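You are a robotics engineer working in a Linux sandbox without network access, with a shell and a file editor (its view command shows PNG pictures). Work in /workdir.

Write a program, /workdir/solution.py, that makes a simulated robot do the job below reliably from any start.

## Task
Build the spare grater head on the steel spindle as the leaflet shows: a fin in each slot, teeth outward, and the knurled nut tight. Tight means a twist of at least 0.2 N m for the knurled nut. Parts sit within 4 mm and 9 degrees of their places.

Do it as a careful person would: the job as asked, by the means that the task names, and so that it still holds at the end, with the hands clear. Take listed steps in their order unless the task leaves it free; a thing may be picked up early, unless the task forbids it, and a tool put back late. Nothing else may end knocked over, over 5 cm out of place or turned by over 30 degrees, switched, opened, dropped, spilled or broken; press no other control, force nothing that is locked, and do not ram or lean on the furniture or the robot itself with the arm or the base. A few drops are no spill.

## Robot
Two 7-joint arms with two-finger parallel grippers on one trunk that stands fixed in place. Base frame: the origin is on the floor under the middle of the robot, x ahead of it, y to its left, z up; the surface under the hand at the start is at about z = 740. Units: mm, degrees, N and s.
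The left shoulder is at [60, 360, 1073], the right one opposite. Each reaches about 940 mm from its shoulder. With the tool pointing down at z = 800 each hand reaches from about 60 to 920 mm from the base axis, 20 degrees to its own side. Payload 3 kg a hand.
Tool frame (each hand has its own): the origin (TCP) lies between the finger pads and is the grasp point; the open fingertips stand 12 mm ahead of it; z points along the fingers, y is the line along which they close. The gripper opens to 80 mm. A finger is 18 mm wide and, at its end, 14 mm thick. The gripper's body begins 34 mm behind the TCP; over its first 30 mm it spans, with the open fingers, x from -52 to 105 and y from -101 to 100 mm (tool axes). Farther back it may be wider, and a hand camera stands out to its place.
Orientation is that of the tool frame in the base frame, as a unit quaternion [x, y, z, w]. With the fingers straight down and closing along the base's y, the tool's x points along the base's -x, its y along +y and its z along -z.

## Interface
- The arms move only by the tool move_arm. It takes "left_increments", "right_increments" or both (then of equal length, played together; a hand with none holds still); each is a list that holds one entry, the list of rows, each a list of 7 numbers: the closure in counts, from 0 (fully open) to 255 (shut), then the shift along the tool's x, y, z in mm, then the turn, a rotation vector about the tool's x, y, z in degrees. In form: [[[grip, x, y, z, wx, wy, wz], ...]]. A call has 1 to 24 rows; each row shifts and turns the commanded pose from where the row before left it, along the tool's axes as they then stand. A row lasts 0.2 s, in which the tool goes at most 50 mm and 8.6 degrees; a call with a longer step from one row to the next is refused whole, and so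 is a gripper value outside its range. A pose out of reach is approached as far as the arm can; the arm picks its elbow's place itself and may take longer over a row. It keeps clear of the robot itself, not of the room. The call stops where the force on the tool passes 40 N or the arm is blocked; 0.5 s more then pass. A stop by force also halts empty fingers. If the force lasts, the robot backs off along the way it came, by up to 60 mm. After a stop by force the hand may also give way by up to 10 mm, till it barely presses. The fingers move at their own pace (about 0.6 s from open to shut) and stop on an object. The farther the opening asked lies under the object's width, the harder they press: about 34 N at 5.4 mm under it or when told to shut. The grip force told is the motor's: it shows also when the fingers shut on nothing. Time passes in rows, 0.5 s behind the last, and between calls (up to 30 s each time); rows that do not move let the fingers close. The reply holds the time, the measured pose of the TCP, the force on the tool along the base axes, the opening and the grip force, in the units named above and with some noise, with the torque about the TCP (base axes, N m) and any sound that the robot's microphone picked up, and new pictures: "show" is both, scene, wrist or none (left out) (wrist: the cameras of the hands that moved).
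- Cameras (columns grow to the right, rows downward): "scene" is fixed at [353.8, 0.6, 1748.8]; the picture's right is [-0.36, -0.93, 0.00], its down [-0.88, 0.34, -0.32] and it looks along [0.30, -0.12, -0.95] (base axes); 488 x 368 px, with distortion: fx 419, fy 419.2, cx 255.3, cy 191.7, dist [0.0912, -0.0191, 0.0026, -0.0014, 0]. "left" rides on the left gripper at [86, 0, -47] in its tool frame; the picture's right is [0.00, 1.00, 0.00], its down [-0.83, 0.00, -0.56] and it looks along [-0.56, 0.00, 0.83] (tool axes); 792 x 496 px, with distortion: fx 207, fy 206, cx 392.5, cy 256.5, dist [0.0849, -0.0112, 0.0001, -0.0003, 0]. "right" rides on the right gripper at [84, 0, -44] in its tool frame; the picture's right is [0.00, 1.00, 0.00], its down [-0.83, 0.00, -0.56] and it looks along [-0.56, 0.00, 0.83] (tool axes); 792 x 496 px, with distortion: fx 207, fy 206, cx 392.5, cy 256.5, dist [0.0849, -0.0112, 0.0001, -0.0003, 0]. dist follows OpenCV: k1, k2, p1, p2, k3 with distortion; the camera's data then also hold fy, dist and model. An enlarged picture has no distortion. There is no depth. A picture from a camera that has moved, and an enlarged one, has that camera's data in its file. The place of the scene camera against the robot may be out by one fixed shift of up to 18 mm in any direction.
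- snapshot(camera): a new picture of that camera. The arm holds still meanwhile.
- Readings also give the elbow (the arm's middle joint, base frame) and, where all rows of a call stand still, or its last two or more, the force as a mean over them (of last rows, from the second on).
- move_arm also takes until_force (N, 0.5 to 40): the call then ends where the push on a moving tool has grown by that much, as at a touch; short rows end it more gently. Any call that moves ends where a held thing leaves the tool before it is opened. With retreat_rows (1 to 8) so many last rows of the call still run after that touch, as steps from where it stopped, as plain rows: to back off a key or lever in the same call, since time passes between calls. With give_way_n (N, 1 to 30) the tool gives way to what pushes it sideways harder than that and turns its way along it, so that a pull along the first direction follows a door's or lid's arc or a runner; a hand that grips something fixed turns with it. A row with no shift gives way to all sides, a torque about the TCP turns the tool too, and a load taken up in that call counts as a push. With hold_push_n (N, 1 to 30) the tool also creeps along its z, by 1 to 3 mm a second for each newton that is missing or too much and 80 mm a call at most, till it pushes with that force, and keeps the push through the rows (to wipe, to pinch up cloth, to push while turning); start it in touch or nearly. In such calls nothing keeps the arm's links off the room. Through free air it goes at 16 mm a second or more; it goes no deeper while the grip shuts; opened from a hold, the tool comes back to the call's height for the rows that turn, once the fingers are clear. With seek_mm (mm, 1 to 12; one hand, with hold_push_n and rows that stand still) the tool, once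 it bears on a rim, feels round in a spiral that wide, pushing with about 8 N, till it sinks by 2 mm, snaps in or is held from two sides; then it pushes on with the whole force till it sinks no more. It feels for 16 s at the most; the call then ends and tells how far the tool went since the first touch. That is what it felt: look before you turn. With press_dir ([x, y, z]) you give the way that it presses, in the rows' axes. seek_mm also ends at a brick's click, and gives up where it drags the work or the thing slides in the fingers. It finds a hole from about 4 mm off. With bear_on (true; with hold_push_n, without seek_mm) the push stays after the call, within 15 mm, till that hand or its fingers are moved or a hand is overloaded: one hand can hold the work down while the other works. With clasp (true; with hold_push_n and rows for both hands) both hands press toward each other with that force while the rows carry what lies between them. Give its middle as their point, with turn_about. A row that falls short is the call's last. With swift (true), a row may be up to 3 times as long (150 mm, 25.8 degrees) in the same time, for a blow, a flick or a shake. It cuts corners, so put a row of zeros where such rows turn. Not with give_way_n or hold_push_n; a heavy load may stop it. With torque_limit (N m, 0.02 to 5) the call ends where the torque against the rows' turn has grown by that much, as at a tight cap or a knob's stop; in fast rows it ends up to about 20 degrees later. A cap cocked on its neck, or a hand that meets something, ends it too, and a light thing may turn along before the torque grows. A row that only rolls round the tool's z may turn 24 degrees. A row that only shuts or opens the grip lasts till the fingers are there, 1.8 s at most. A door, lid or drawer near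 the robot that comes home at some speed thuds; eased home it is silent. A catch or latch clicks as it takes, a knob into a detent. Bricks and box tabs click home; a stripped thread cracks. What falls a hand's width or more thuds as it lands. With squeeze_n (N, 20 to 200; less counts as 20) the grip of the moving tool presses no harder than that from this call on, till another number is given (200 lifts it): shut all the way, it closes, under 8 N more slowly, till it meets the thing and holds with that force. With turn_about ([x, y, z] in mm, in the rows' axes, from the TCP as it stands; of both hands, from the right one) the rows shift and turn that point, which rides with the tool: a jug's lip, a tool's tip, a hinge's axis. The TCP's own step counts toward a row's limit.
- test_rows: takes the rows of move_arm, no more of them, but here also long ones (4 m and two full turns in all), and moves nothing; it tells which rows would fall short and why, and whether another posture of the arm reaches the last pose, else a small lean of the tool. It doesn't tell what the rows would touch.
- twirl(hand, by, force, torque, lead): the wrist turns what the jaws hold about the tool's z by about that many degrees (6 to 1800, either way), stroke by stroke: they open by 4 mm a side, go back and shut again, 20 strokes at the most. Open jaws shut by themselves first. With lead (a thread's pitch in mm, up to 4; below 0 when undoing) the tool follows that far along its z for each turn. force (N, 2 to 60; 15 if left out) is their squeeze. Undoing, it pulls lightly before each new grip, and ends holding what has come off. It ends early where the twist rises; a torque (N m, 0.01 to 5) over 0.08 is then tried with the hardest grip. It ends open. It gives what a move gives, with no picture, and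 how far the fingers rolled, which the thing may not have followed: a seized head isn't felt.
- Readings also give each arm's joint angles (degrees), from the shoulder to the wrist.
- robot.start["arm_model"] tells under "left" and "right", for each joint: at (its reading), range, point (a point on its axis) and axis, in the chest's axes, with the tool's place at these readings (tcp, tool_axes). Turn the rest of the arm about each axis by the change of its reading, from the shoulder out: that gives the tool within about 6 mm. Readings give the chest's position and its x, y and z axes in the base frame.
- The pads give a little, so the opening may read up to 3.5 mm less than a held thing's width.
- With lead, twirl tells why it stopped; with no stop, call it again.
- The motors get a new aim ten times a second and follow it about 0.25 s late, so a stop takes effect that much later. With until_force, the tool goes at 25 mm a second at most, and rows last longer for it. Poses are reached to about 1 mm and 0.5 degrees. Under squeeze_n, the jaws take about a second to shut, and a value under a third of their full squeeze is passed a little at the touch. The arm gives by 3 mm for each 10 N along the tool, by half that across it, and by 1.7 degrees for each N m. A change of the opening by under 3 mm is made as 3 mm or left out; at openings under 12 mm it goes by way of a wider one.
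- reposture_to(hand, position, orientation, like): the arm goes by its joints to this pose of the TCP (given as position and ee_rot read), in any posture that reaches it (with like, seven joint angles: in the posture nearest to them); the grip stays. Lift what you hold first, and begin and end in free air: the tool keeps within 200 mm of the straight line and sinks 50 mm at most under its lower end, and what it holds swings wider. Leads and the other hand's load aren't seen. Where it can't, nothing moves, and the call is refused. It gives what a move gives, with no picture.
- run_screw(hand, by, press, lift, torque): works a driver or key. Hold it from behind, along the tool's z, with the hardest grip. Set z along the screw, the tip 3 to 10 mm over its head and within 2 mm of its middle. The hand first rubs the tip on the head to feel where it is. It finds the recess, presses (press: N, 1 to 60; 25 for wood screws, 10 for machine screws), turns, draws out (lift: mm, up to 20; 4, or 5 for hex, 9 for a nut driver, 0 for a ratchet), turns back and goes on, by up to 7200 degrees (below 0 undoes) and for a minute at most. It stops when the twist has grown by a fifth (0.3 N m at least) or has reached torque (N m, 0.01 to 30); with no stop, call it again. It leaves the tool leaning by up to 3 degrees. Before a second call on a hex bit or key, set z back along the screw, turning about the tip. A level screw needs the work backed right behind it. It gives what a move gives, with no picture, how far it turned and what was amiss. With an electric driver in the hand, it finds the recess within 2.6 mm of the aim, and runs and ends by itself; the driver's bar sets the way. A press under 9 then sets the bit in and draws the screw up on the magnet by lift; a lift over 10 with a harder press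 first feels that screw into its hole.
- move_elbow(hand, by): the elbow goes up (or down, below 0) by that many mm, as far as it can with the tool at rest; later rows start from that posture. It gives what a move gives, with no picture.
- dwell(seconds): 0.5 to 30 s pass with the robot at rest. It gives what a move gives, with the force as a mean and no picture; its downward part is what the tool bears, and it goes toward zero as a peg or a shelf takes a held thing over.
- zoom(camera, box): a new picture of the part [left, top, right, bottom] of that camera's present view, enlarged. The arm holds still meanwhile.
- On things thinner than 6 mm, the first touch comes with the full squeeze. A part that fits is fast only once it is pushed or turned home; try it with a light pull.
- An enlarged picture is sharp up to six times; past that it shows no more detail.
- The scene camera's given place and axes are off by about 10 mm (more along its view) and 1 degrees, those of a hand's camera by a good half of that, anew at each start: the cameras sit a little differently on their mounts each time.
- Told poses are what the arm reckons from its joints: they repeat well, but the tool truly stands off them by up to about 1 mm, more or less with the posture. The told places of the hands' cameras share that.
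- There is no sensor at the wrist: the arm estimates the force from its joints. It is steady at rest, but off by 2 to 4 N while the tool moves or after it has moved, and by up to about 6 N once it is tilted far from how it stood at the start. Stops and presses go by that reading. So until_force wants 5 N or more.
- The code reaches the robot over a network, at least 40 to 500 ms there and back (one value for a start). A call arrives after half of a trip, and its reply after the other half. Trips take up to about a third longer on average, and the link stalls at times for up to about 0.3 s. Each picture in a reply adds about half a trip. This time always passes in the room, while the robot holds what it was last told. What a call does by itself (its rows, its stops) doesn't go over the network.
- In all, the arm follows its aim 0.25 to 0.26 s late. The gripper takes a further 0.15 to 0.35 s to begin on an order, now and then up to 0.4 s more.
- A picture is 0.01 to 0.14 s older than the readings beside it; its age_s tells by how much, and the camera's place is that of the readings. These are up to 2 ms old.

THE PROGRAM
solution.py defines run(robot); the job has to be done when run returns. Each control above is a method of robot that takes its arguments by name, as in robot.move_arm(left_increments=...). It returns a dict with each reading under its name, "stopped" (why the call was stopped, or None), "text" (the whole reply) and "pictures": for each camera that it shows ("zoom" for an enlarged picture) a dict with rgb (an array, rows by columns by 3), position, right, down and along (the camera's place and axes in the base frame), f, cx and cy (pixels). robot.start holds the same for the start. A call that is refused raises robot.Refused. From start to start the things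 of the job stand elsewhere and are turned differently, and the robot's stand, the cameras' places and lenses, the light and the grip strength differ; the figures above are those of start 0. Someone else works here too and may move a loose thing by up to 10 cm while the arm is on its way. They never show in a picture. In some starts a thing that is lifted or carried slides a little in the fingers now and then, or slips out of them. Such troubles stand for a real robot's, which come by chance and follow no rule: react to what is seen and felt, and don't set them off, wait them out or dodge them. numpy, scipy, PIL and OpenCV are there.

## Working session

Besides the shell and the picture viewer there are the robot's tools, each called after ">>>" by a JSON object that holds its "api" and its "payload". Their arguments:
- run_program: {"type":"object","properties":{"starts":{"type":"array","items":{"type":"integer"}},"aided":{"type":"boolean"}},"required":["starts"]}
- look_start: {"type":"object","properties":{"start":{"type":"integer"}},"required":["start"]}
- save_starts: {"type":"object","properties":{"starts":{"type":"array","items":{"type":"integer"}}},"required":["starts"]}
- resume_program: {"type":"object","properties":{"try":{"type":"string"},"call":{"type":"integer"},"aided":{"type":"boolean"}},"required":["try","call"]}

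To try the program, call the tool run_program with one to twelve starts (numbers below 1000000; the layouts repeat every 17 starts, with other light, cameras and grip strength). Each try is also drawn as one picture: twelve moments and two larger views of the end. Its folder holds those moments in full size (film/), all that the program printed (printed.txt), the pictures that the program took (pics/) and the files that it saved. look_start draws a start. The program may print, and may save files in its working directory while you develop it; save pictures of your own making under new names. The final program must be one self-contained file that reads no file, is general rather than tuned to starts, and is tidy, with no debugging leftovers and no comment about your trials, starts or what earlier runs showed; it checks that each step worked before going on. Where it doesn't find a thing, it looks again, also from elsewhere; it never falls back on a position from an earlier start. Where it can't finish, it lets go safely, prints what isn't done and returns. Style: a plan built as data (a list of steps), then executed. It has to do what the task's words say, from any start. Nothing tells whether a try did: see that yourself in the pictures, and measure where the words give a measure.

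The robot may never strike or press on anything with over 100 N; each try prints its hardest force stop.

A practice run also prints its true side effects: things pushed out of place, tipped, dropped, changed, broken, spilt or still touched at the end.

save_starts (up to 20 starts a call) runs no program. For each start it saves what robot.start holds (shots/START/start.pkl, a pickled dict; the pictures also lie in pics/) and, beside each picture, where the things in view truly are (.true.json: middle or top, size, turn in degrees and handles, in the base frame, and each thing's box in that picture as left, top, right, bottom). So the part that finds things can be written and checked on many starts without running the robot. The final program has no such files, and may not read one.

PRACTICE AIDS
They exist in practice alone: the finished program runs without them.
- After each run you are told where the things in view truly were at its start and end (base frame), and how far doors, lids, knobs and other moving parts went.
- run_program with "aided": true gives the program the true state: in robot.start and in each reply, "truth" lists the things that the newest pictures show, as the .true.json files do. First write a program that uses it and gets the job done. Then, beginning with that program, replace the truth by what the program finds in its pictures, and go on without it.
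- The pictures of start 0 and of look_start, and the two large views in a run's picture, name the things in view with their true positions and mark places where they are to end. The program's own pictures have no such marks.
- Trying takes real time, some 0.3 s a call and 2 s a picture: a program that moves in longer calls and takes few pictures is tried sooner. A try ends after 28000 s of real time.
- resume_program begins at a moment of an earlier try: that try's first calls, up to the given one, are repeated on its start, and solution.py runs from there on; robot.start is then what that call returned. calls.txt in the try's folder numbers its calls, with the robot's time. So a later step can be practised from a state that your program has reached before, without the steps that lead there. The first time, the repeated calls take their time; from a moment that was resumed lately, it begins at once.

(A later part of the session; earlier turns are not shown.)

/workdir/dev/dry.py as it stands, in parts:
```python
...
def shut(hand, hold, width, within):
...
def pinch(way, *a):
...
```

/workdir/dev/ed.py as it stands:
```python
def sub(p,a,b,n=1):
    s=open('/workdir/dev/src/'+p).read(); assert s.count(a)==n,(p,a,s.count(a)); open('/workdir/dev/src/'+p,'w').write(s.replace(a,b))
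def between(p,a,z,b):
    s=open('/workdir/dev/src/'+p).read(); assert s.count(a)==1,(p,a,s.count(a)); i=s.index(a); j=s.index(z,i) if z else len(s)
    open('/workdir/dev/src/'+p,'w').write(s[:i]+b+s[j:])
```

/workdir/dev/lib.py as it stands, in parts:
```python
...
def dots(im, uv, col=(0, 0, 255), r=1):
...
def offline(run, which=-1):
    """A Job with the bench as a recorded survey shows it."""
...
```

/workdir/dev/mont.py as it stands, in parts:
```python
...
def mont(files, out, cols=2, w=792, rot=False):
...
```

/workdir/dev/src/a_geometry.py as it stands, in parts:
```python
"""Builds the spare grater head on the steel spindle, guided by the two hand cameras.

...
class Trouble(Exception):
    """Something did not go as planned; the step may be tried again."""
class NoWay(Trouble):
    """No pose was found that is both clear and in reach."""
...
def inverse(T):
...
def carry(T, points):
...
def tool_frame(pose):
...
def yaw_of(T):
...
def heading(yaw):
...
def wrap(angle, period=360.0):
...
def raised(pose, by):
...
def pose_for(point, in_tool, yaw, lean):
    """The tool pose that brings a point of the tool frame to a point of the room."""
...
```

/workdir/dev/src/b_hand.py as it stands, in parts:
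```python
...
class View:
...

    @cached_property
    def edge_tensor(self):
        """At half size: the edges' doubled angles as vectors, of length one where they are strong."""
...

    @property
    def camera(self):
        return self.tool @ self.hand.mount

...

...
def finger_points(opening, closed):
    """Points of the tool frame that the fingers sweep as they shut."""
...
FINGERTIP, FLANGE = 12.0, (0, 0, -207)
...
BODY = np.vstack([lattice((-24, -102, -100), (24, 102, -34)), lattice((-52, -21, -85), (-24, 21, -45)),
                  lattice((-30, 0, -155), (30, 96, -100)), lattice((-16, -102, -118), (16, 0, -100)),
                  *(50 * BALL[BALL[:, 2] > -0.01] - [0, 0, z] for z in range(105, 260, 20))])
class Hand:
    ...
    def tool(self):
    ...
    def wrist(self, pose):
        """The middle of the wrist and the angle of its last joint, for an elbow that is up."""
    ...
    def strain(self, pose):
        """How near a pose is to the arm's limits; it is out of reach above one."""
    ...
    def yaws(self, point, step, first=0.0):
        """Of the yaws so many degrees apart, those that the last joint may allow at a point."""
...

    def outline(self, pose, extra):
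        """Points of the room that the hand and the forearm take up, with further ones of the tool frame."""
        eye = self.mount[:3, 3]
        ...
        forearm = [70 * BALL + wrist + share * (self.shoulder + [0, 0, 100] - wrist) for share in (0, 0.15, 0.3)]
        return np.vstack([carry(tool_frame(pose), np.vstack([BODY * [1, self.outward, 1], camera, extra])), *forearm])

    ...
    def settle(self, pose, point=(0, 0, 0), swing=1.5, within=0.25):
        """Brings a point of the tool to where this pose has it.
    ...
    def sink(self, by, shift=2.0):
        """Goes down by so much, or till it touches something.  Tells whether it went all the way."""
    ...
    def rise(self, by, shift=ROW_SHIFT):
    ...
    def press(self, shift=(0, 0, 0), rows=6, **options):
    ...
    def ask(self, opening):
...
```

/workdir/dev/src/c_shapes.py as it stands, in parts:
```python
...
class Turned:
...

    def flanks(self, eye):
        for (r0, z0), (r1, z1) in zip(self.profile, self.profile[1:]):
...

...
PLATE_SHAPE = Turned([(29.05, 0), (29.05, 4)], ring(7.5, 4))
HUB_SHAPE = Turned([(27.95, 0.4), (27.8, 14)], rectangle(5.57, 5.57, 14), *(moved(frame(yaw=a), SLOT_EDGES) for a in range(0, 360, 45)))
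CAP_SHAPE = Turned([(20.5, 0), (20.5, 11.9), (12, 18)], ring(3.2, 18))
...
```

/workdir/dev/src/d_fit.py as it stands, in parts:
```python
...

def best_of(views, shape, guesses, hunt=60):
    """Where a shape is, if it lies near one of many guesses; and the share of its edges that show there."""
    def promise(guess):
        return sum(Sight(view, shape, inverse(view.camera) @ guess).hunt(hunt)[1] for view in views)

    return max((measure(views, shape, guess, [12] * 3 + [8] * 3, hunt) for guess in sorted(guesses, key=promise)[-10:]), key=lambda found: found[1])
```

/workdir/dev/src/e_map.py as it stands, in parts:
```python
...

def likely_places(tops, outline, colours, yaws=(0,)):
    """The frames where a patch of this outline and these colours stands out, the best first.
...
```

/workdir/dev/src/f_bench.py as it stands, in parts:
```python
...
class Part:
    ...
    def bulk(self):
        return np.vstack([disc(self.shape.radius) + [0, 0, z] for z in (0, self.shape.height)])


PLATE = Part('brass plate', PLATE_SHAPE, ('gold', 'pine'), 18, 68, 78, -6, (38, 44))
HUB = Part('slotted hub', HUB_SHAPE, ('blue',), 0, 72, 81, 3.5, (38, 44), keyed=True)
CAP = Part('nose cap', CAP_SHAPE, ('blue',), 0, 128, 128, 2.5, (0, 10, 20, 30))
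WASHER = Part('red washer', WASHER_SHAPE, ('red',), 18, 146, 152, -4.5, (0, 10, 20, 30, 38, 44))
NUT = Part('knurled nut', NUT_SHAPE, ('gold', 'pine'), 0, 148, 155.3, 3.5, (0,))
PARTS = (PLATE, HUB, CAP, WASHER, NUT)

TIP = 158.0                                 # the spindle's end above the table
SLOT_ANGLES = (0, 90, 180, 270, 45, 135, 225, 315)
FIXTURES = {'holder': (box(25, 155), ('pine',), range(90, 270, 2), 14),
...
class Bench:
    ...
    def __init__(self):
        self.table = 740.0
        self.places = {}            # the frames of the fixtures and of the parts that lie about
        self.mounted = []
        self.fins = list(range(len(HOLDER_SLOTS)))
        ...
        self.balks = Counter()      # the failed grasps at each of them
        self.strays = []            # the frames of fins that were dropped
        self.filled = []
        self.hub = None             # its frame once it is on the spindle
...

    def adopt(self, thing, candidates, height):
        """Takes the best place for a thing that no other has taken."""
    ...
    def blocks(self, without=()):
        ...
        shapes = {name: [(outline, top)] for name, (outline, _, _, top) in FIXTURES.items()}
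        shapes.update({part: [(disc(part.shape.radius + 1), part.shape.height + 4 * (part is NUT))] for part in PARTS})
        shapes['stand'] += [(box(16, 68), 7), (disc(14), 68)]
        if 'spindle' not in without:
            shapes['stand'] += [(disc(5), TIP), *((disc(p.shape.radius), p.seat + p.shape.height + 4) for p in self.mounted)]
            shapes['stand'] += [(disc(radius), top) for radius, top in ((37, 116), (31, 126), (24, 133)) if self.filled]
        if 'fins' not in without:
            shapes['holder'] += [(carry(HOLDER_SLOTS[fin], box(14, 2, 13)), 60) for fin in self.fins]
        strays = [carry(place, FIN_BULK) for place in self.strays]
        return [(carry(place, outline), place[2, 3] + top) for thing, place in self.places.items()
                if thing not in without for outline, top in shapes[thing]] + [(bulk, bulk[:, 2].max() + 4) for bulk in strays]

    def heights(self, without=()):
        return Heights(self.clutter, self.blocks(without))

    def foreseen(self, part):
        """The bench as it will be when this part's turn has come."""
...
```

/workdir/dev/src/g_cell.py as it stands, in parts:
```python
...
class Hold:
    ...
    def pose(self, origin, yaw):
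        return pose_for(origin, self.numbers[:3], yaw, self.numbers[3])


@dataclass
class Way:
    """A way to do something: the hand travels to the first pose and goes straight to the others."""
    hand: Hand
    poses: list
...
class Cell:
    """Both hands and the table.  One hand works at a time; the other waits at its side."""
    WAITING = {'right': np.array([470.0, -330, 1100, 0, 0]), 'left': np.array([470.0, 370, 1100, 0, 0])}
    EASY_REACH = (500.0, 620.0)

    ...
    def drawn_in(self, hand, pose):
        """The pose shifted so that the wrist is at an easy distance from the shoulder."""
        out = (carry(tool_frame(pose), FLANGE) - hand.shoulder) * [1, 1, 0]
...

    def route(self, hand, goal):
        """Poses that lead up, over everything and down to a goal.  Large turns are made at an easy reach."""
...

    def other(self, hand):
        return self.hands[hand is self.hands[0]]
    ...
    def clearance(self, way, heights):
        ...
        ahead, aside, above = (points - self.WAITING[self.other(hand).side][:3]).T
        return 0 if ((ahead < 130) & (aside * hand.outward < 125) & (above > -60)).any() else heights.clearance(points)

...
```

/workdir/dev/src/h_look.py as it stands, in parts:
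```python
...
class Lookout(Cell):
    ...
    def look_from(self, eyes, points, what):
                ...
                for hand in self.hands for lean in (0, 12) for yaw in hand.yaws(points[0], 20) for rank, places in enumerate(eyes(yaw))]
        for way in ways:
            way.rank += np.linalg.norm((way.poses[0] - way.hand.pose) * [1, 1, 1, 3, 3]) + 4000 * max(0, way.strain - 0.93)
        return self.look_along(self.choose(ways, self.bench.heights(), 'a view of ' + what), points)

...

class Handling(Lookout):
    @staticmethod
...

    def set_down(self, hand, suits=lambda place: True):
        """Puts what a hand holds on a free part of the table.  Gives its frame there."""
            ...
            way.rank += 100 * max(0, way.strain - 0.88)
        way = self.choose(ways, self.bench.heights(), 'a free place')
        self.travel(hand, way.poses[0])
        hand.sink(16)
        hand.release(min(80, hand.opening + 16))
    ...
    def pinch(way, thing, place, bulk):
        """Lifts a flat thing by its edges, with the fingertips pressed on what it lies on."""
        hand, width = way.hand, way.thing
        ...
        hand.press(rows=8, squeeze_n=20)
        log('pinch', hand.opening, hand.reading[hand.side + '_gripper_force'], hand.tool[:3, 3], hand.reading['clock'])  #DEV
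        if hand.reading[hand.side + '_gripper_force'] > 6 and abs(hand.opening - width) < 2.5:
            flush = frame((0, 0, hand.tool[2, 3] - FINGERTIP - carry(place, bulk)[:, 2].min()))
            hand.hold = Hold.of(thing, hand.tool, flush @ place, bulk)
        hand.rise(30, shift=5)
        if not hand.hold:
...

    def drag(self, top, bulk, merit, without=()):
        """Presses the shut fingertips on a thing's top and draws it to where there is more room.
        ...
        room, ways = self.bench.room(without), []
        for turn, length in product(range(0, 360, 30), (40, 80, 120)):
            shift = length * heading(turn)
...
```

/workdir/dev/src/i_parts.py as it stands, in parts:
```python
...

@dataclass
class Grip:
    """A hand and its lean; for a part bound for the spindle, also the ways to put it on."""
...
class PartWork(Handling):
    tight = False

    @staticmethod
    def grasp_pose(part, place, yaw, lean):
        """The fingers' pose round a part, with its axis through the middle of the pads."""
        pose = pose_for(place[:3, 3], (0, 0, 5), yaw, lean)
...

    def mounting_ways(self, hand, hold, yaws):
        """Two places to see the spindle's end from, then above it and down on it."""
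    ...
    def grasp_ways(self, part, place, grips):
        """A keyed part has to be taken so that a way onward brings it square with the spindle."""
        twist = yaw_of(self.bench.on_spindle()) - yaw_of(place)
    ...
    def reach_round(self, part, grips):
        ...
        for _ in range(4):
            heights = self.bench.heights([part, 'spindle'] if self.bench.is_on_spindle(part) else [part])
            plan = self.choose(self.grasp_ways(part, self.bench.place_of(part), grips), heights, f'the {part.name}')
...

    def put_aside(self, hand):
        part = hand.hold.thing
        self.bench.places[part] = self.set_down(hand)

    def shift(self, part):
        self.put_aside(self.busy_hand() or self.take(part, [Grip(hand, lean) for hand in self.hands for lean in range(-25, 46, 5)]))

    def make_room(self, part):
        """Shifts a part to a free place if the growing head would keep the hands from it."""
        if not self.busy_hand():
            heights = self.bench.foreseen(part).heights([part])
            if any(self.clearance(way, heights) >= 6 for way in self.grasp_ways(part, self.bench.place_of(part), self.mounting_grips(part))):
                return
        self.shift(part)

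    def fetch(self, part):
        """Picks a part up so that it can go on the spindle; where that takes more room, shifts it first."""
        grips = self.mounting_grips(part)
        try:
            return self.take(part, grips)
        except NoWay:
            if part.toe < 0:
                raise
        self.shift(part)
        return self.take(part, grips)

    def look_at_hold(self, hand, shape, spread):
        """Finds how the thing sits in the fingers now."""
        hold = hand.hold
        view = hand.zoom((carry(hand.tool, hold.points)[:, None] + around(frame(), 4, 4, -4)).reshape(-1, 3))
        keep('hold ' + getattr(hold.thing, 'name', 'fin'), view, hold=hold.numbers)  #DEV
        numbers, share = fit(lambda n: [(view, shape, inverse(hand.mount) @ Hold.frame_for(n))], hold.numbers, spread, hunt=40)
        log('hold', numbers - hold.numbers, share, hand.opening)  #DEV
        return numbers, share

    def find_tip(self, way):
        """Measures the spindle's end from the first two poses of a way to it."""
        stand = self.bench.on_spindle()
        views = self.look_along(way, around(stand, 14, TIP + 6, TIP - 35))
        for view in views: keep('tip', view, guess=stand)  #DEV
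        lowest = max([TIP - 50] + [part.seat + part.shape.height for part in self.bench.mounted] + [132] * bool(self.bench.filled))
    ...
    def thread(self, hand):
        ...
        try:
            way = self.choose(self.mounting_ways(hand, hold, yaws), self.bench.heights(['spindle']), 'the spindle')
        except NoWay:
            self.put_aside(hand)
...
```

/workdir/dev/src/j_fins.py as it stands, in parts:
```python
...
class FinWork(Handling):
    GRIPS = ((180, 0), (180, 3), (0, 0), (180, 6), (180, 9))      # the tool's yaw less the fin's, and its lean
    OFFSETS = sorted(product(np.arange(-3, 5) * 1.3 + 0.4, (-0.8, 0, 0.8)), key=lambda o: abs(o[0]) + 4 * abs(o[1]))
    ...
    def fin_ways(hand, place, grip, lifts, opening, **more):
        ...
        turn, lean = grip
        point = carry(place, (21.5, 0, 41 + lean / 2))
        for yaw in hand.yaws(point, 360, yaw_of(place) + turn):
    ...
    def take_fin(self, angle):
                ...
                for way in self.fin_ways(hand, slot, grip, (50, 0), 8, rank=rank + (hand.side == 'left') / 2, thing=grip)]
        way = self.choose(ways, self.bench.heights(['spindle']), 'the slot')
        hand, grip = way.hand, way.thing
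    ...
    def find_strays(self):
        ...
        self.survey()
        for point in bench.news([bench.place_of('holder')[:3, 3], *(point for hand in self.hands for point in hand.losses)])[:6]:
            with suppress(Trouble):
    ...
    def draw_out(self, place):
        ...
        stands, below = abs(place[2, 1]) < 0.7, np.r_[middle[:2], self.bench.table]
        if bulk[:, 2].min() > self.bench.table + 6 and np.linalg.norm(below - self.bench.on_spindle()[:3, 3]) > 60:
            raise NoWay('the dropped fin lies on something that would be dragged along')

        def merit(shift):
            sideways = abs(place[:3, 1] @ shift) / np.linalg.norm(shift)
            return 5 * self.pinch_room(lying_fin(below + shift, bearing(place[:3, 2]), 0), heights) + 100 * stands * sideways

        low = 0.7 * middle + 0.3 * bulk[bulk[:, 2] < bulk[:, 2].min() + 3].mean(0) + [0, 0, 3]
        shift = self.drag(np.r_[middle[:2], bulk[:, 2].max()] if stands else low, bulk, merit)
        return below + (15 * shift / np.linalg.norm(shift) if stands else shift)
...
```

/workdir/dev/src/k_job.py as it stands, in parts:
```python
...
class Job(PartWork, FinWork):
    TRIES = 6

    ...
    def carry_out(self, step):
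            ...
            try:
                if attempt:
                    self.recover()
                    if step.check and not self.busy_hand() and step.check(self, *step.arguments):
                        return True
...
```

View /workdir/tmp/m.png

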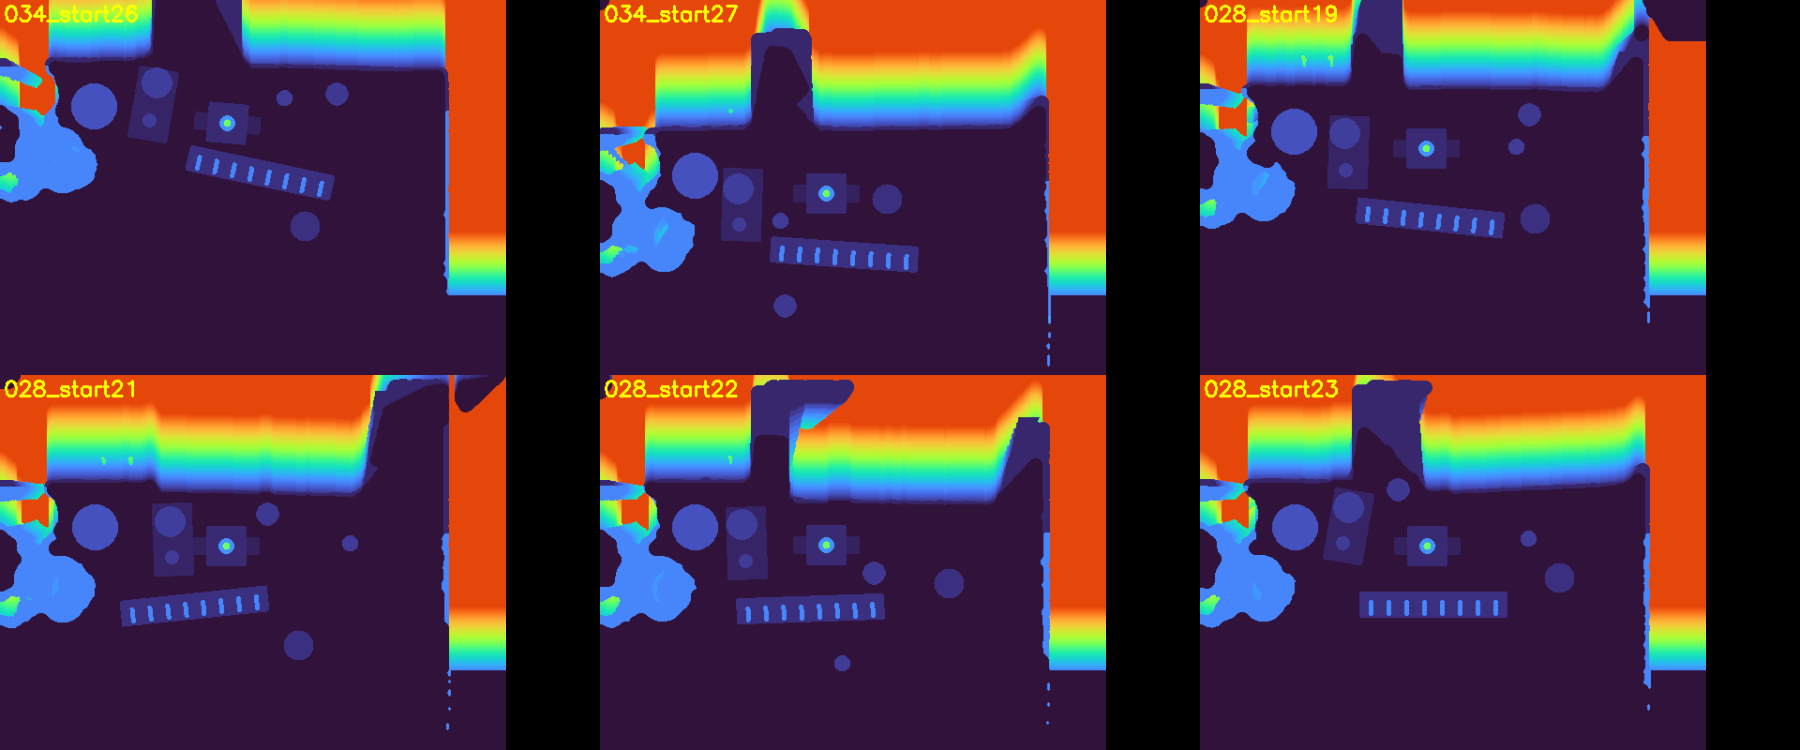

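```bash
cd /workdir/dev; cp -r src src_034; python3 - <<'E'
from ed import *
# wall
sub('b_hand.py','''        """Points of the room that the hand and the forearm take up, with further ones of the tool frame."""''',
'''        """Points of the room that the hand and the arm take up, with further ones of the tool frame."""''')
sub('b_hand.py','''        return np.vstack([carry(tool_frame(pose), np.vstack([BODY * [1, self.outward, 1], camera, extra])), *forearm])''',
'''        elbow = (self.shoulder[0], wrist[1] + 105 * self.outward, self.shoulder[2] + 320)
        return np.vstack([carry(tool_frame(pose), np.vstack([BODY * [1, self.outward, 1], camera, extra])), *forearm, elbow])''')
sub('b_hand.py','def outline(self, pose, extra):','def outline(self, pose, extra=(0, 0, 0)):')
sub('e_map.py','''def likely_places(''','''def right_end(tops):
    """How far the table reaches to the right."""
    return np.median(GRID[0, (colour_share(tops, ['table'])[100:250] > 0.9).argmax(1), 1])


def likely_places(''')
sub('f_bench.py','''        self.table = 740.0
''','''        self.table = 740.0
        self.wall = -np.inf         # one is taken to stand at the table's right end
''')
sub('f_bench.py','''        self.strays = []
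        self.places = {name''','''        self.wall, self.strays = right_end(tops), []
        self.places = {name''')
sub('g_cell.py',"np.array([470.0, -330, 1100, 0, 0])","np.array([590.0, -335, 1100, 0, 0])")
sub('g_cell.py',"EASY_REACH = (500.0, 620.0)","EASY_REACH = (530.0, 620.0)")
between('g_cell.py','''        """The pose shifted so that the wrist''','    def route','''        """The pose shifted so that the wrist is at an easy distance from the shoulder, and off the wall."""
        out = (carry(tool_frame(pose), FLANGE) - hand.shoulder) * [1, 1, 0]
        reach = np.linalg.norm(out)
        pose = pose + [*(out * (np.clip(reach, *self.EASY_REACH) / reach - 1)), 0, 0]
        return pose + [0, max(0, self.bench.wall + 40 - hand.outline(pose)[:, 1].min()), 0, 0, 0]

''')
sub('g_cell.py','''        return 0 if ((ahead < 130) & (aside * hand.outward < 125) & (above > -60)).any() else heights.clearance(points)''',
'''        barred = (ahead < 130) & (aside * hand.outward < 125) & (above > -60) | (points[:, 1] < self.bench.wall)
        return 0 if barred.any() else heights.clearance(points)''')
# parts by their bulk, props on the rest
between('f_bench.py','''        shapes.update({part''','''    def heights(''','''        shapes['stand'] += [(box(16, 68), 7), (disc(14), 68)]
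        if 'spindle' not in without:
            shapes['stand'] += [(disc(5), TIP), *((disc(p.shape.radius), p.seat + p.shape.height + 4) for p in self.mounted)]
            shapes['stand'] += [(disc(radius), top) for radius, top in ((37, 116), (31, 126), (24, 133)) if self.filled]
        if 'fins' not in without:
            shapes['holder'] += [(carry(HOLDER_SLOTS[fin], box(14, 2, 13)), 60) for fin in self.fins]
        if 'props' not in without:
            shapes['rest'] += [(disc(19) + PEDESTAL * [1, 1, 0], 18), (box(18, 4, -40), 18)]
        known = {thing: place for thing, place in self.places.items() if thing not in without}
        loose = [carry(known[part], part.bulk) for part in PARTS if part in known] + [carry(place, FIN_BULK) for place in self.strays]
        return [(carry(known[name], outline), known[name][2, 3] + top) for name in FIXTURES if name in known
                for outline, top in shapes[name]] + [(bulk, bulk[:, 2].max() + 4) for bulk in loose]

''')
sub('f_bench.py','''SLOT_ANGLES = (0''','''PEDESTAL = np.array([35.0, 0, 18])          # where the plate lies on the rest
SLOT_ANGLES = (0''')
sub('f_bench.py','''        return np.vstack([disc(self.shape.radius) + [0, 0, z] for z in (0, self.shape.height)])
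''','''        return np.vstack([disc(self.shape.radius) + [0, 0, z] for z in (0, self.shape.height)])

    @property
    def flat(self):
        """Whether the fingers have to reach below it, so that it has to lie on a prop."""
        return self.toe < 0

    def middle(self, place):
        return carry(place, (0, 0, self.shape.height / 2))
''')
sub('f_bench.py','''    @property
    def bulk(self):''','''    @cached_property
    def bulk(self):''')
sub('g_cell.py','''        return pose_for(origin, self.numbers[:3], yaw, self.numbers[3])
''','''        return pose_for(origin, self.numbers[:3], yaw, self.numbers[3])

    def resting(self, spot, yaw, lean):
        """The pose that has the thing touch down on a spot."""
        pose = pose_for(spot, self.points.mean(0), yaw, lean)
        return raised(pose, spot[2] - carry(tool_frame(pose), self.points)[:, 2].min())
''')
between('h_look.py','    def set_down(','''        way = self.choose(ways, self.bench.heights(), 'a free place')''','''    def set_down(self, hand, suits=lambda place: True, first=()):
        """Puts what a hand holds on a free spot, as nearly upright as the hand can lean there.  Gives its frame."""
        hold, ways = hand.hold, []
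        upright, fingers = hold.numbers[3], np.vstack([finger_points(80, 0), hold.points])
        leans = {np.clip(upright, -20 - more, 40 + more) for more in range(0, 21, 4)}
        for (rank, spot), lean in product([*((-100, spot) for spot in first), *enumerate(self.bench.free_spots())], leans):
            for yaw in hand.yaws(spot, 30):
                pose = hold.resting(spot, yaw, lean)
                way = Way(hand, [raised(pose, 14)], fingers, thing=tool_frame(pose) @ hold.frame)
                way.rank = rank + 10 * abs(lean - upright) + 100 * max(0, way.strain - 0.88)
                if hand.outline(pose)[:, 2].min() > self.bench.table + 2 and suits(way.thing):
                    ways.append(way)
''')
sub('h_look.py','hand.sink(16)','hand.sink(18)')
between('h_look.py','''        """Lifts a flat thing by its edges''','''        log('pinch',''','''        """Lifts a flat thing by its edges.  If the fingertips meet what it lies on, they press on that as they shut."""
        hand, width = way.hand, way.thing
        hand.settle(way.poses[-1], within=0.6)
        if hand.sink(11, shift=1):
            hand.jaws(width - 3)
        else:
            hand.press()
            hand.ask(width - 2)
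            hand.press(rows=8, squeeze_n=20)
''')
between('h_look.py','''            flush = frame(''','''        hand.rise(30, shift=5)''','''            gap = hand.tool[2, 3] - FINGERTIP - carry(place, bulk)[:, 2].min()
            hand.hold = Hold.of(thing, hand.tool, frame((0, 0, gap * (abs(gap) < 3))) @ place, bulk)
''')
between('h_look.py','    def drag(','''        for turn, length in product''','''    def drag(self, top, bulk, merit=lambda shift: 0, without=()):
        """Presses the shut fingertips on a thing's top and draws it to where there is more room.

        merit(shift) tells how much else speaks for a shift.  Gives the shift made.
        """
        if bulk[:, 2].min() > self.bench.table + 6 and np.linalg.norm(top[:2] - self.bench.on_spindle()[:2, 3]) > 60:
            raise NoWay('a part cannot be lifted, and lies on something that would be dragged along')
        room, ways = self.bench.room(without), []
''')
between('j_fins.py','''        if bulk[:, 2].min() > self.bench.table + 6 and''','''
        def merit''','')
sub('j_fins.py','''        low = 0.7 * middle + 0.3 * bulk[bulk[:, 2] < bulk[:, 2].min() + 3].mean(0) + [0, 0, 3]
        shift = self.drag(np.r_[middle[:2], bulk[:, 2].max()] if stands else low, bulk, merit)''',
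'''        shift = self.drag(np.r_[middle[:2], bulk[:, 2].max()] if stands else low_side(bulk) + [0, 0, 3], bulk, merit)''')
sub('h_look.py','''class Handling(Lookout):''','''def low_side(bulk):
    """A point between a thing's middle and where it touches the table."""
    return 0.7 * bulk.mean(0) + 0.3 * bulk[bulk[:, 2] < bulk[:, 2].min() + 3].mean(0)


class Handling(Lookout):''')
sub('c_shapes.py','''    def flanks(self, eye):''','''    def drum(self):
        """The widest piece alone, with its middle at the origin; and the height of that middle."""
        low, high = self.profile[self.profile[:, 0] > self.radius - 0.3, 1]
        return Turned([(self.radius, (low - high) / 2), (self.radius, (high - low) / 2)]), (low + high) / 2

    def flanks(self, eye):''')
sub('c_shapes.py','''rectangle(5.57, 5.57, 14), *(moved''','''rectangle(5.57, 5.57, 0.4), rectangle(5.57, 5.57, 14),
                   *(moved''')
sub('d_fit.py','def best_of(views, shape, guesses, hunt=60):','def best_of(views, shape, guesses):')
sub('d_fit.py','.hunt(hunt)[1] for view in views)','.hunt(60)[1] for view in views)')
sub('d_fit.py','[8] * 3, hunt) for guess','[8] * 3, 60) for guess')

# parts
between('i_parts.py','''        """The fingers' pose round a part''','    def mounting_ways','''        """The fingers' pose round a part, with its middle in line with that of the pads."""
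        middle = part.middle(place)
        pose = pose_for(middle, (0, 0, 5), yaw, lean)
        toe = middle[2] - part.shape.height / 2 + part.toe - 5 * np.hypot(*place[:2, 2])
        return raised(pose, toe - carry(tool_frame(pose), finger_points(0, 0))[:, 2].min())

''')
between('i_parts.py','''        """A keyed part has to be taken''','''    @staticmethod
    def recognise''','''        """A keyed part has to be taken so that a way onward brings it square with the spindle,
        and one that lies askew so that the hand can turn it as far as may be toward upright.
        """
        twist = yaw_of(self.bench.on_spindle()) - yaw_of(place)
        for grip in grips:
            for yaw in level_yaws(grip.hand, place):
                onward = [0] * 2 if grip.onward is None else [
                    way.strain for way in grip.onward if not part.keyed or abs(wrap(way.poses[0][3] - yaw - twist, 90)) < 5]
                if len(onward) > part.keyed and self.bench.fingers_fit(part, yaw):
                    pose = self.grasp_pose(part, place, yaw, grip.lean)
                    upright = Hold.of(part, tool_frame(pose), place, part.bulk).numbers[3]
                    rank = (abs(grip.lean) + 5 * max(0, abs(upright - 10) - 35)
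                            + 400 * max(0, min(onward) - 0.93, grip.hand.strain(pose) - 0.93))
                    yield Way(grip.hand, [raised(pose, 90), raised(pose, 35), pose], finger_points(part.width + 14, part.width), rank)

''')
sub('i_parts.py','''@dataclass
class Grip:''','''def level_yaws(hand, place):
    """The yaws at which the fingers shut across a round part's axis."""
    return [yaw for yaw in hand.yaws(place[:3, 3], 5) if abs(place[:3, 2] @ heading(yaw + 90)) < 0.1]


@dataclass
class Grip:''')
sub('i_parts.py','''self.bench.heights([part, 'spindle'] if self.bench.is_on_spindle(part) else [part])''',
'''self.bench.heights([part, 'spindle' if self.bench.is_on_spindle(part) else 'props' * part.flat])''')
between('i_parts.py','    def put_aside(','    def look_at_hold(','''    def put_aside(self, hand):
        part = hand.hold.thing
        self.bench.places[part] = self.set_down(hand, first=[carry(self.bench.place_of('rest'), PEDESTAL)] if part is PLATE else [])

    def drag_part(self, part):
        place = self.bench.places[part]
        bulk = carry(place, part.bulk)
        self.bench.places[part] = frame(self.drag(low_side(bulk) + [0, 0, part.shape.height / 2 + 3], bulk, without=[part])) @ place

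    def shift(self, part):
        """Brings a thick part to a free place; by dragging, if there is no room to lift it."""
        try:
            hand = self.busy_hand() or self.take(part, [Grip(hand, lean) for hand in self.hands for lean in range(-35, 56, 5)])
        except NoWay:
            self.drag_part(part)
        else:
            self.put_aside(hand)

    def locate(self, part, points):
        """Finds how a part lies near one of some points.  Tells whether that is upright."""
        drum, waist = part.shape.drum()
        lies = [(0, 0), *product((15, 30, 60, 90), range(0, 360, 20))]
        for point in points:
            with suppress(Trouble):
                views = self.look_at(np.r_[point[:2], self.bench.table + 10])
                axis, _ = best_of(views, drum, [frame((*point[:2], self.bench.table + 12), turn, tilt) for tilt, turn in lies])
                senses = [axis @ frame(pitch=pitch) @ frame((0, 0, -waist)) for pitch in (0, 180)]
                found = [self.recognise(views, part, sense, [1, 1, 1], 0) for sense in senses if sense[2, 2] > 0 or not part.flat]
                log('locate', part.name, point, [(part.middle(p), np.degrees(np.arccos(p[2, 2])).round(), round(s, 2), len(part.shape.edges((inverse(p) @ views[0].camera)[:3, 3]))) for p, s in found])  #DEV
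                place, share = max(found, key=lambda one: (one[1] - 0.4) * len(part.shape.edges((inverse(one[0]) @ views[0].camera)[:3, 3])))
                if share > 0.5:
                    upright = place[2, 2] > 0.992
                    self.bench.places[part] = frame(place[:3, 3], yaw_of(place)) if upright else place
                    self.bench.map_clutter()
                    return upright
        raise Trouble(f'the {part.name} is not to be seen')

    def set_right(self, part):
        """Looks for a part that may have fallen.  A thick one is turned upright, a little more with each grasp."""
        points = self.bench.haunts(part, self.losses())
        for _ in range(5):
            if self.locate(part, points) or part.flat:
                return
            self.shift(part)
            points = [part.middle(self.bench.places[part])]
        raise Trouble(f'the {part.name} does not come to lie upright')

    def pinch_part(self, part, grips):
        """Lifts a flat part that is off its prop."""
        place = self.bench.places[part]
        under, able = part.middle(place) - [0, 0, part.shape.height / 2], {grip.hand for grip in grips if grip.onward and not grip.lean}
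        ways = [self.pinch_way(hand, under + aside * heading(yaw), yaw, part.width, abs(aside) + 10 * (hand not in able))
                for hand in self.hands for yaw in level_yaws(hand, place) for aside in (0, -3, 3)]
        try:
            way = self.choose(ways, self.bench.heights([part]), f'the {part.name}')
        except NoWay:
            self.drag_part(part)
            raise
        way.hand.jaws(part.width + 8)
        seen = self.look_closely(part, way)
        way.poses[-1][:3] += part.middle(seen) - part.middle(place)
        self.pinch(way, part, seen, part.bulk)
        del self.bench.places[part]
        return way.hand

    def make_room(self, part):
        """Shifts a part to a free place if the growing head would keep the hands from it."""
        if not self.busy_hand():
            if self.retrying:
                self.set_right(part)
            heights = self.bench.foreseen(part).heights([part])
            if any(self.clearance(way, heights) >= 6 for way in self.grasp_ways(part, self.bench.place_of(part), self.mounting_grips(part))):
                return
        self.shift(part)

    def fetch(self, part):
        """Picks a part up so that it can go on the spindle; where that takes more room, shifts it first."""
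        if self.retrying and not self.bench.is_on_spindle(part):
            self.set_right(part)
        grips = self.mounting_grips(part)
        with suppress(NoWay):
            return self.take(part, grips)
        if not part.flat:
            self.shift(part)
        elif part is WASHER:
            return self.pinch_part(part, grips)
        else:
            self.put_aside(self.pinch_part(part, grips))
        return self.take(part, grips)

''')
sub('i_parts.py','''    tight = False
''','''    tight = retrying = False
''')
sub('i_parts.py','''        try:
            way = self.choose(self.mounting_ways(hand, hold, yaws), self.bench.heights(['spindle']), 'the spindle')''',
'''        try:
            if hold.numbers[3] < part.leans[0] - 15:
                raise NoWay(f'the {part.name} is not held so that it can go down the spindle')
            way = self.choose(self.mounting_ways(hand, hold, yaws), self.bench.heights(['spindle']), 'the spindle')''')
sub('g_cell.py','''    def other(self, hand):''','''    def losses(self):
        return [point for hand in self.hands for point in hand.losses]

    def other(self, hand):''')
sub('j_fins.py','''*(point for hand in self.hands for point in hand.losses)]''','''*self.losses()]''')
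sub('f_bench.py','''    def adopt(self''','''    def haunts(self, part, losses):
        """Points where a part may be: where it seems to be, where something has turned up, and where its colour shows."""
        seems = [self.places[part][:3, 3]] if part in self.places else []
        coloured = [place[:3, 3] for place in likely_places(self.tops, disc(part.shape.radius), part.colours)]
        points = seems + self.news(losses or [self.on_spindle()[:3, 3]])[:3] + coloured[:3]
        return [point for i, point in enumerate(points) if all(np.linalg.norm((point - other)[:2]) > 15 for other in points[:i])]

    def adopt(self''')
sub('k_job.py','TRIES = 6','TRIES = 8')
sub('k_job.py','''            try:
                if attempt:
''','''            self.retrying = attempt > 0
            try:
                if self.retrying:
''')
E
cd /workdir; export OMP_NUM_THREADS=1; python3 dev/dry.py runs/034_start26 2>&1 | tail -22; python3 - <<'E'
import sys; sys.path.insert(0,'/workdir/dev')
from lib import *
ims=[]
for r,n in (('033_start10',-1),('033_start11',-1),('034_start34',-1)):
    job,V=offline('runs/'+r,n); b=job.bench; print(b.wall)
    v=[v for v in V if v.tag=='survey'][-4]; R=b.places['rest']
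    g=np.stack(np.meshgrid(np.arange(-100,100,.4),np.arange(-70,70,.4)),-1); P=carry(R,np.dstack([g,np.full(g.shape[:2],18.)]))
    im=np.ascontiguousarray(colours_at(v,P)[:,:,::-1])
    for o in (disc(19)+[35,0,0],path([*box(18,4,-40),box(18,4,-40)[0]])[:,:3]): dots(im,(o[:,:2]+[100,70])/.4)
    ims.append(im)
mont(ims,'tmp/m.png',3,500)
E
```

```text
== put on the brass plate
== put on the slotted hub
== put a fin in the slot at 0 degrees
== put a fin in the slot at 90 degrees
Could not put a fin in the slot at 90 degrees: there is no clear way to the slot.
TROUBLE put a fin in the slot at 90 degrees: there is no clear way to the slot.
Could not put a fin in the slot at 90 degrees: there is no clear way to the slot.
TROUBLE put a fin in the slot at 90 degrees: there is no clear way to the slot.
Could not put a fin in the slot at 90 degrees: there is no clear way to the slot.
TROUBLE put a fin in the slot at 90 degrees: there is no clear way to the slot.
Could not put a fin in the slot at 90 degrees: there is no clear way to the slot.
TROUBLE put a fin in the slot at 90 degrees: there is no clear way to the slot.
Could not put a fin in the slot at 90 degrees: there is no clear way to the slot.
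TROUBLE put a fin in the slot at 90 degrees: there is no clear way to the slot.
Could not put a fin in the slot at 90 degrees: there is no clear way to the slot.
TROUBLE put a fin in the slot at 90 degrees: there is no clear way to the slot.
Could not put a fin in the slot at 90 degrees: there is no clear way to the slot.
TROUBLE put a fin in the slot at 90 degrees: there is no clear way to the slot.
Could not put a fin in the slot at 90 degrees: there is no clear way to the slot.
TROUBLE put a fin in the slot at 90 degrees: there is no clear way to the slot.
Not done: put a fin in the slot at 90 degrees; put a fin in the slot at 180 degrees; put a fin in the slot at 270 degrees; put a fin in the slot at 45 degrees; put a fin in the slot at 135 degrees; put a fin in the slot at 225 degrees; put a fin in the slot at 315 degrees; put on the nose cap; put on the red washer; screw the knurled nut tight; take the hands away
calls 383 rows 1431 lifts 5 47 s
-512.0
-508.0
-514.0
```

View /workdir/tmp/m.png

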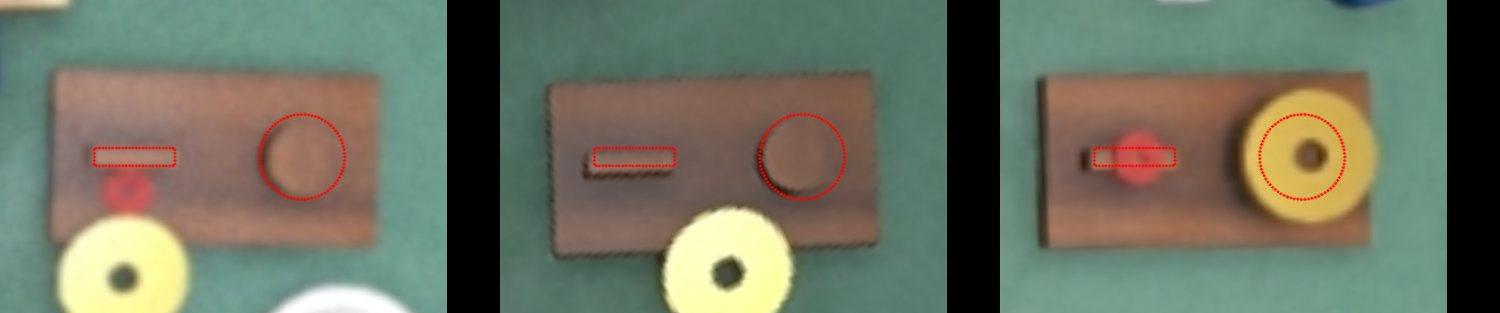

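```bash
cd /workdir; export OMP_NUM_THREADS=1; grep -A8 '== put a fin in the slot at 90' runs/034_start26/log.txt | cut -c1-200; grep 'chose the slot \|chose a fin' runs/034_start26/log.txt | cut -c1-150; python3 dev/dry.py runs/034_start26 -v 2>&1 | grep 'seat slotted\|chose the slot \|chose a fin\|rejected' | head
```

```text
== put a fin in the slot at 90 degrees
chose the slot right [762.29 -23.67 857.22 -45.2    0.  ] clear 16 of 7 strain 0.97
chose a fin right [ 643.59 -205.9   785.09  -13.12    0.  ] clear 16 of 7 strain 0.80
at right [ 643.59 -205.9   860.09  -13.12    0.  ] [35.7, 28.4, -21.3, 115.3, 15.7, 39.0, 17.2] 479.90
fin 6 [ 679.96 -116.72  740.03] 166.86 0.84 [-0.21 -0.02  0.15] 0.90
   settle [ 0.06 -0.26  0.48]
   settle [-0.14  0.04 -0.02]
shut 1.00 42.60 [-21.51  -0.03  41.07  -0.13 179.64] [ 644.2 -205.2  785.5] 488.20
at right [762.14 -23.67 907.25 -44.84  -0.13] [37.4, 55.8, -20.6, 59.1, 18.0, 67.5, 63.4] 495.40
chose the slot right [806.83 -23.48 861.44 224.76   6.  ] clear 16 of 2 strain 0.99
chose a fin right [ 637.68 -242.97  788.23  -12.      6.  ] clear 16 of 8 strain 0.75
chose the slot right [762.29 -23.67 857.22 -45.2    0.  ] clear 16 of 7 strain 0.97
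chose a fin right [ 643.59 -205.9   785.09  -13.12    0.  ] clear 16 of 7 strain 0.80
chose the slot right [762.67 -68.39 857.41  44.57   0.  ] clear 16 of 5 strain 0.94
chose a fin right [ 652.39 -168.82  785.03  -13.14    0.  ] clear 16 of 6 strain 0.78
chose the slot right [806.69 -67.39 857.49 135.09   0.  ] clear 16 of 5 strain 1.00
chose a fin right [ 661.07 -132.23  784.71  -13.17    0.  ] clear 16 of 5 strain 0.78
chose the slot right [783.59 -14.29 857.48  90.04   0.  ] clear 16 of 3 strain 1.00
chose a fin right [669.65 -95.86 784.81 166.81   0.  ] clear 10 of 1 strain 0.81
chose the slot right [752.37 -45.06 857.01  -0.29   0.  ] clear 16 of 5 strain 0.94
chose a fin right [677.21 -59.75 785.28 -13.13   0.  ] clear 10 of 3 strain 0.84
chose the slot right [784.21 -76.93 857.79  89.95   0.  ] clear 16 of 4 strain 0.96
chose a fin right [686.12 -23.63 784.39 -13.23   0.  ] clear 10 of 2 strain 0.88
chose the slot right [815.05 -46.59 862.18 181.32   6.  ] clear 16 of 2 strain 0.99
chose a fin right [694.96  12.64 787.74 -13.29   6.  ] clear 6 of 1 strain 0.93
seat slotted hub [0. 0. 0.] -5.00 0.90
chose the slot right [817.38 -48.75 860.   175.     6.  ] clear 16 of 2 strain 0.99
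chose a fin right [ 637.68 -242.97  788.    -12.      6.  ] clear 16 of 8 strain 0.75
```

```bash
cd /workdir/dev; python3 - <<'E'
from ed import *
sub('j_fins.py',"GRIPS = ((180, 0), (180, 3), (0, 0), (180, 6), (180, 9))      # the tool's yaw less the fin's, and its lean",
"GRIPS = ((180, 0), (180, 3), (0, 0), (180, 6), (180, 9), (0, -3), (0, -6), (180, -6))     # the tool's yaw less the fin's, and its lean")
sub('j_fins.py','41 + lean / 2','41 + abs(lean) / 2')
sub('j_fins.py','''        way = self.choose(ways, self.bench.heights(['spindle']), 'the slot')''','''        for way in ways:
            way.rank += 1000 * max(0, way.strain - 0.993)
        way = self.choose(ways, self.bench.heights(['spindle']), 'the slot')''')
sub('f_bench.py',"(disc(19) + PEDESTAL * [1, 1, 0], 18), (box(18, 4, -40), 18)","(disc(18) + PEDESTAL * [1, 1, 0], 18), (box(20, 4, -40), 18)")
E
cat > t27.py <<'E'
from lib import *
import json
pos={}
for s in range(17):
    for f in glob.glob(f'/workdir/shots/{s}/pics/*.true.json'):
        d=json.load(open(f)); d=d if isinstance(d,list) else d.get('things',d)
        for t in d:
            if t['name']=='steel spindle': pos.setdefault(tuple(t['centre'][:2]),set()).add(s)
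print(pos)
job,V=offline('runs/034_start26',0)
for xy in sorted(pos):
  if xy[0]<730: continue
  for dx,yaw in ((0,0),(3,-3),(3,3)):
    out=[]
    for a in range(0,360,45):
        slot=frame((xy[0]+dx,xy[1],813.5),a+yaw)@FIN_IN_HUB
        W=[(r+(h.side=='left')/2+1000*max(0,w.strain-.993),h.side[0],g,w.strain) for h in job.hands for r,g in enumerate(job.GRIPS) for w in job.fin_ways(h,slot,g,(50,0),8) if w.strain<=1]
        b=min(W) if W else None
        out.append('%s%s %.3f'%b[1:] if b else 'NONE')
    print(xy,dx,yaw,' | '.join(out).replace(', ',','))
E
cd ..; python3 dev/t27.py; grep -h 'chose the slot ' runs/*/log.txt | awk '{print $(NF-6)}' | sort | uniq -c
```

```text
{(735.0, -45.0): {0, 2}, (635.0, -95.0): {1}, (685.0, -45.0): {11, 6, 14}, (785.0, -45.0): {16, 9}}
(735.0, -45.0) 0 0 r(180,0) 0.958 | r(180,0) 0.976 | l(180,0) 0.955 | r(180,0) 0.904 | r(180,0) 0.879 | r(180,0) 0.877 | r(180,0) 0.900 | r(180,0) 0.934
(735.0, -45.0) 3 -3 r(180,0) 0.961 | r(180,0) 0.964 | l(180,0) 0.961 | r(180,0) 0.910 | r(180,0) 0.883 | r(180,0) 0.880 | r(180,0) 0.902 | r(180,0) 0.936
(735.0, -45.0) 3 3 r(180,0) 0.963 | l(180,0) 0.990 | l(180,0) 0.957 | r(180,0) 0.906 | r(180,0) 0.881 | r(180,0) 0.882 | r(180,0) 0.906 | r(180,0) 0.940
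(785.0, -45.0) 0 0 r(180,9) 0.981 | r(180,6) 0.995 | r(180,9) 0.991 | r(180,0) 0.966 | r(180,0) 0.942 | r(180,0) 0.941 | r(180,0) 0.965 | r(180,3) 0.993
(785.0, -45.0) 3 -3 r(180,9) 0.985 | r(180,9) 0.985 | r(0,-6) 0.992 | r(180,0) 0.972 | r(180,0) 0.946 | r(180,0) 0.944 | r(180,0) 0.967 | r(180,3) 0.995
(785.0, -45.0) 3 3 r(180,9) 0.985 | r(0,-6) 0.998 | r(180,6) 0.990 | r(180,0) 0.968 | r(180,0) 0.944 | r(180,0) 0.946 | r(180,0) 0.971 | r(180,6) 0.991
    199 ]
```

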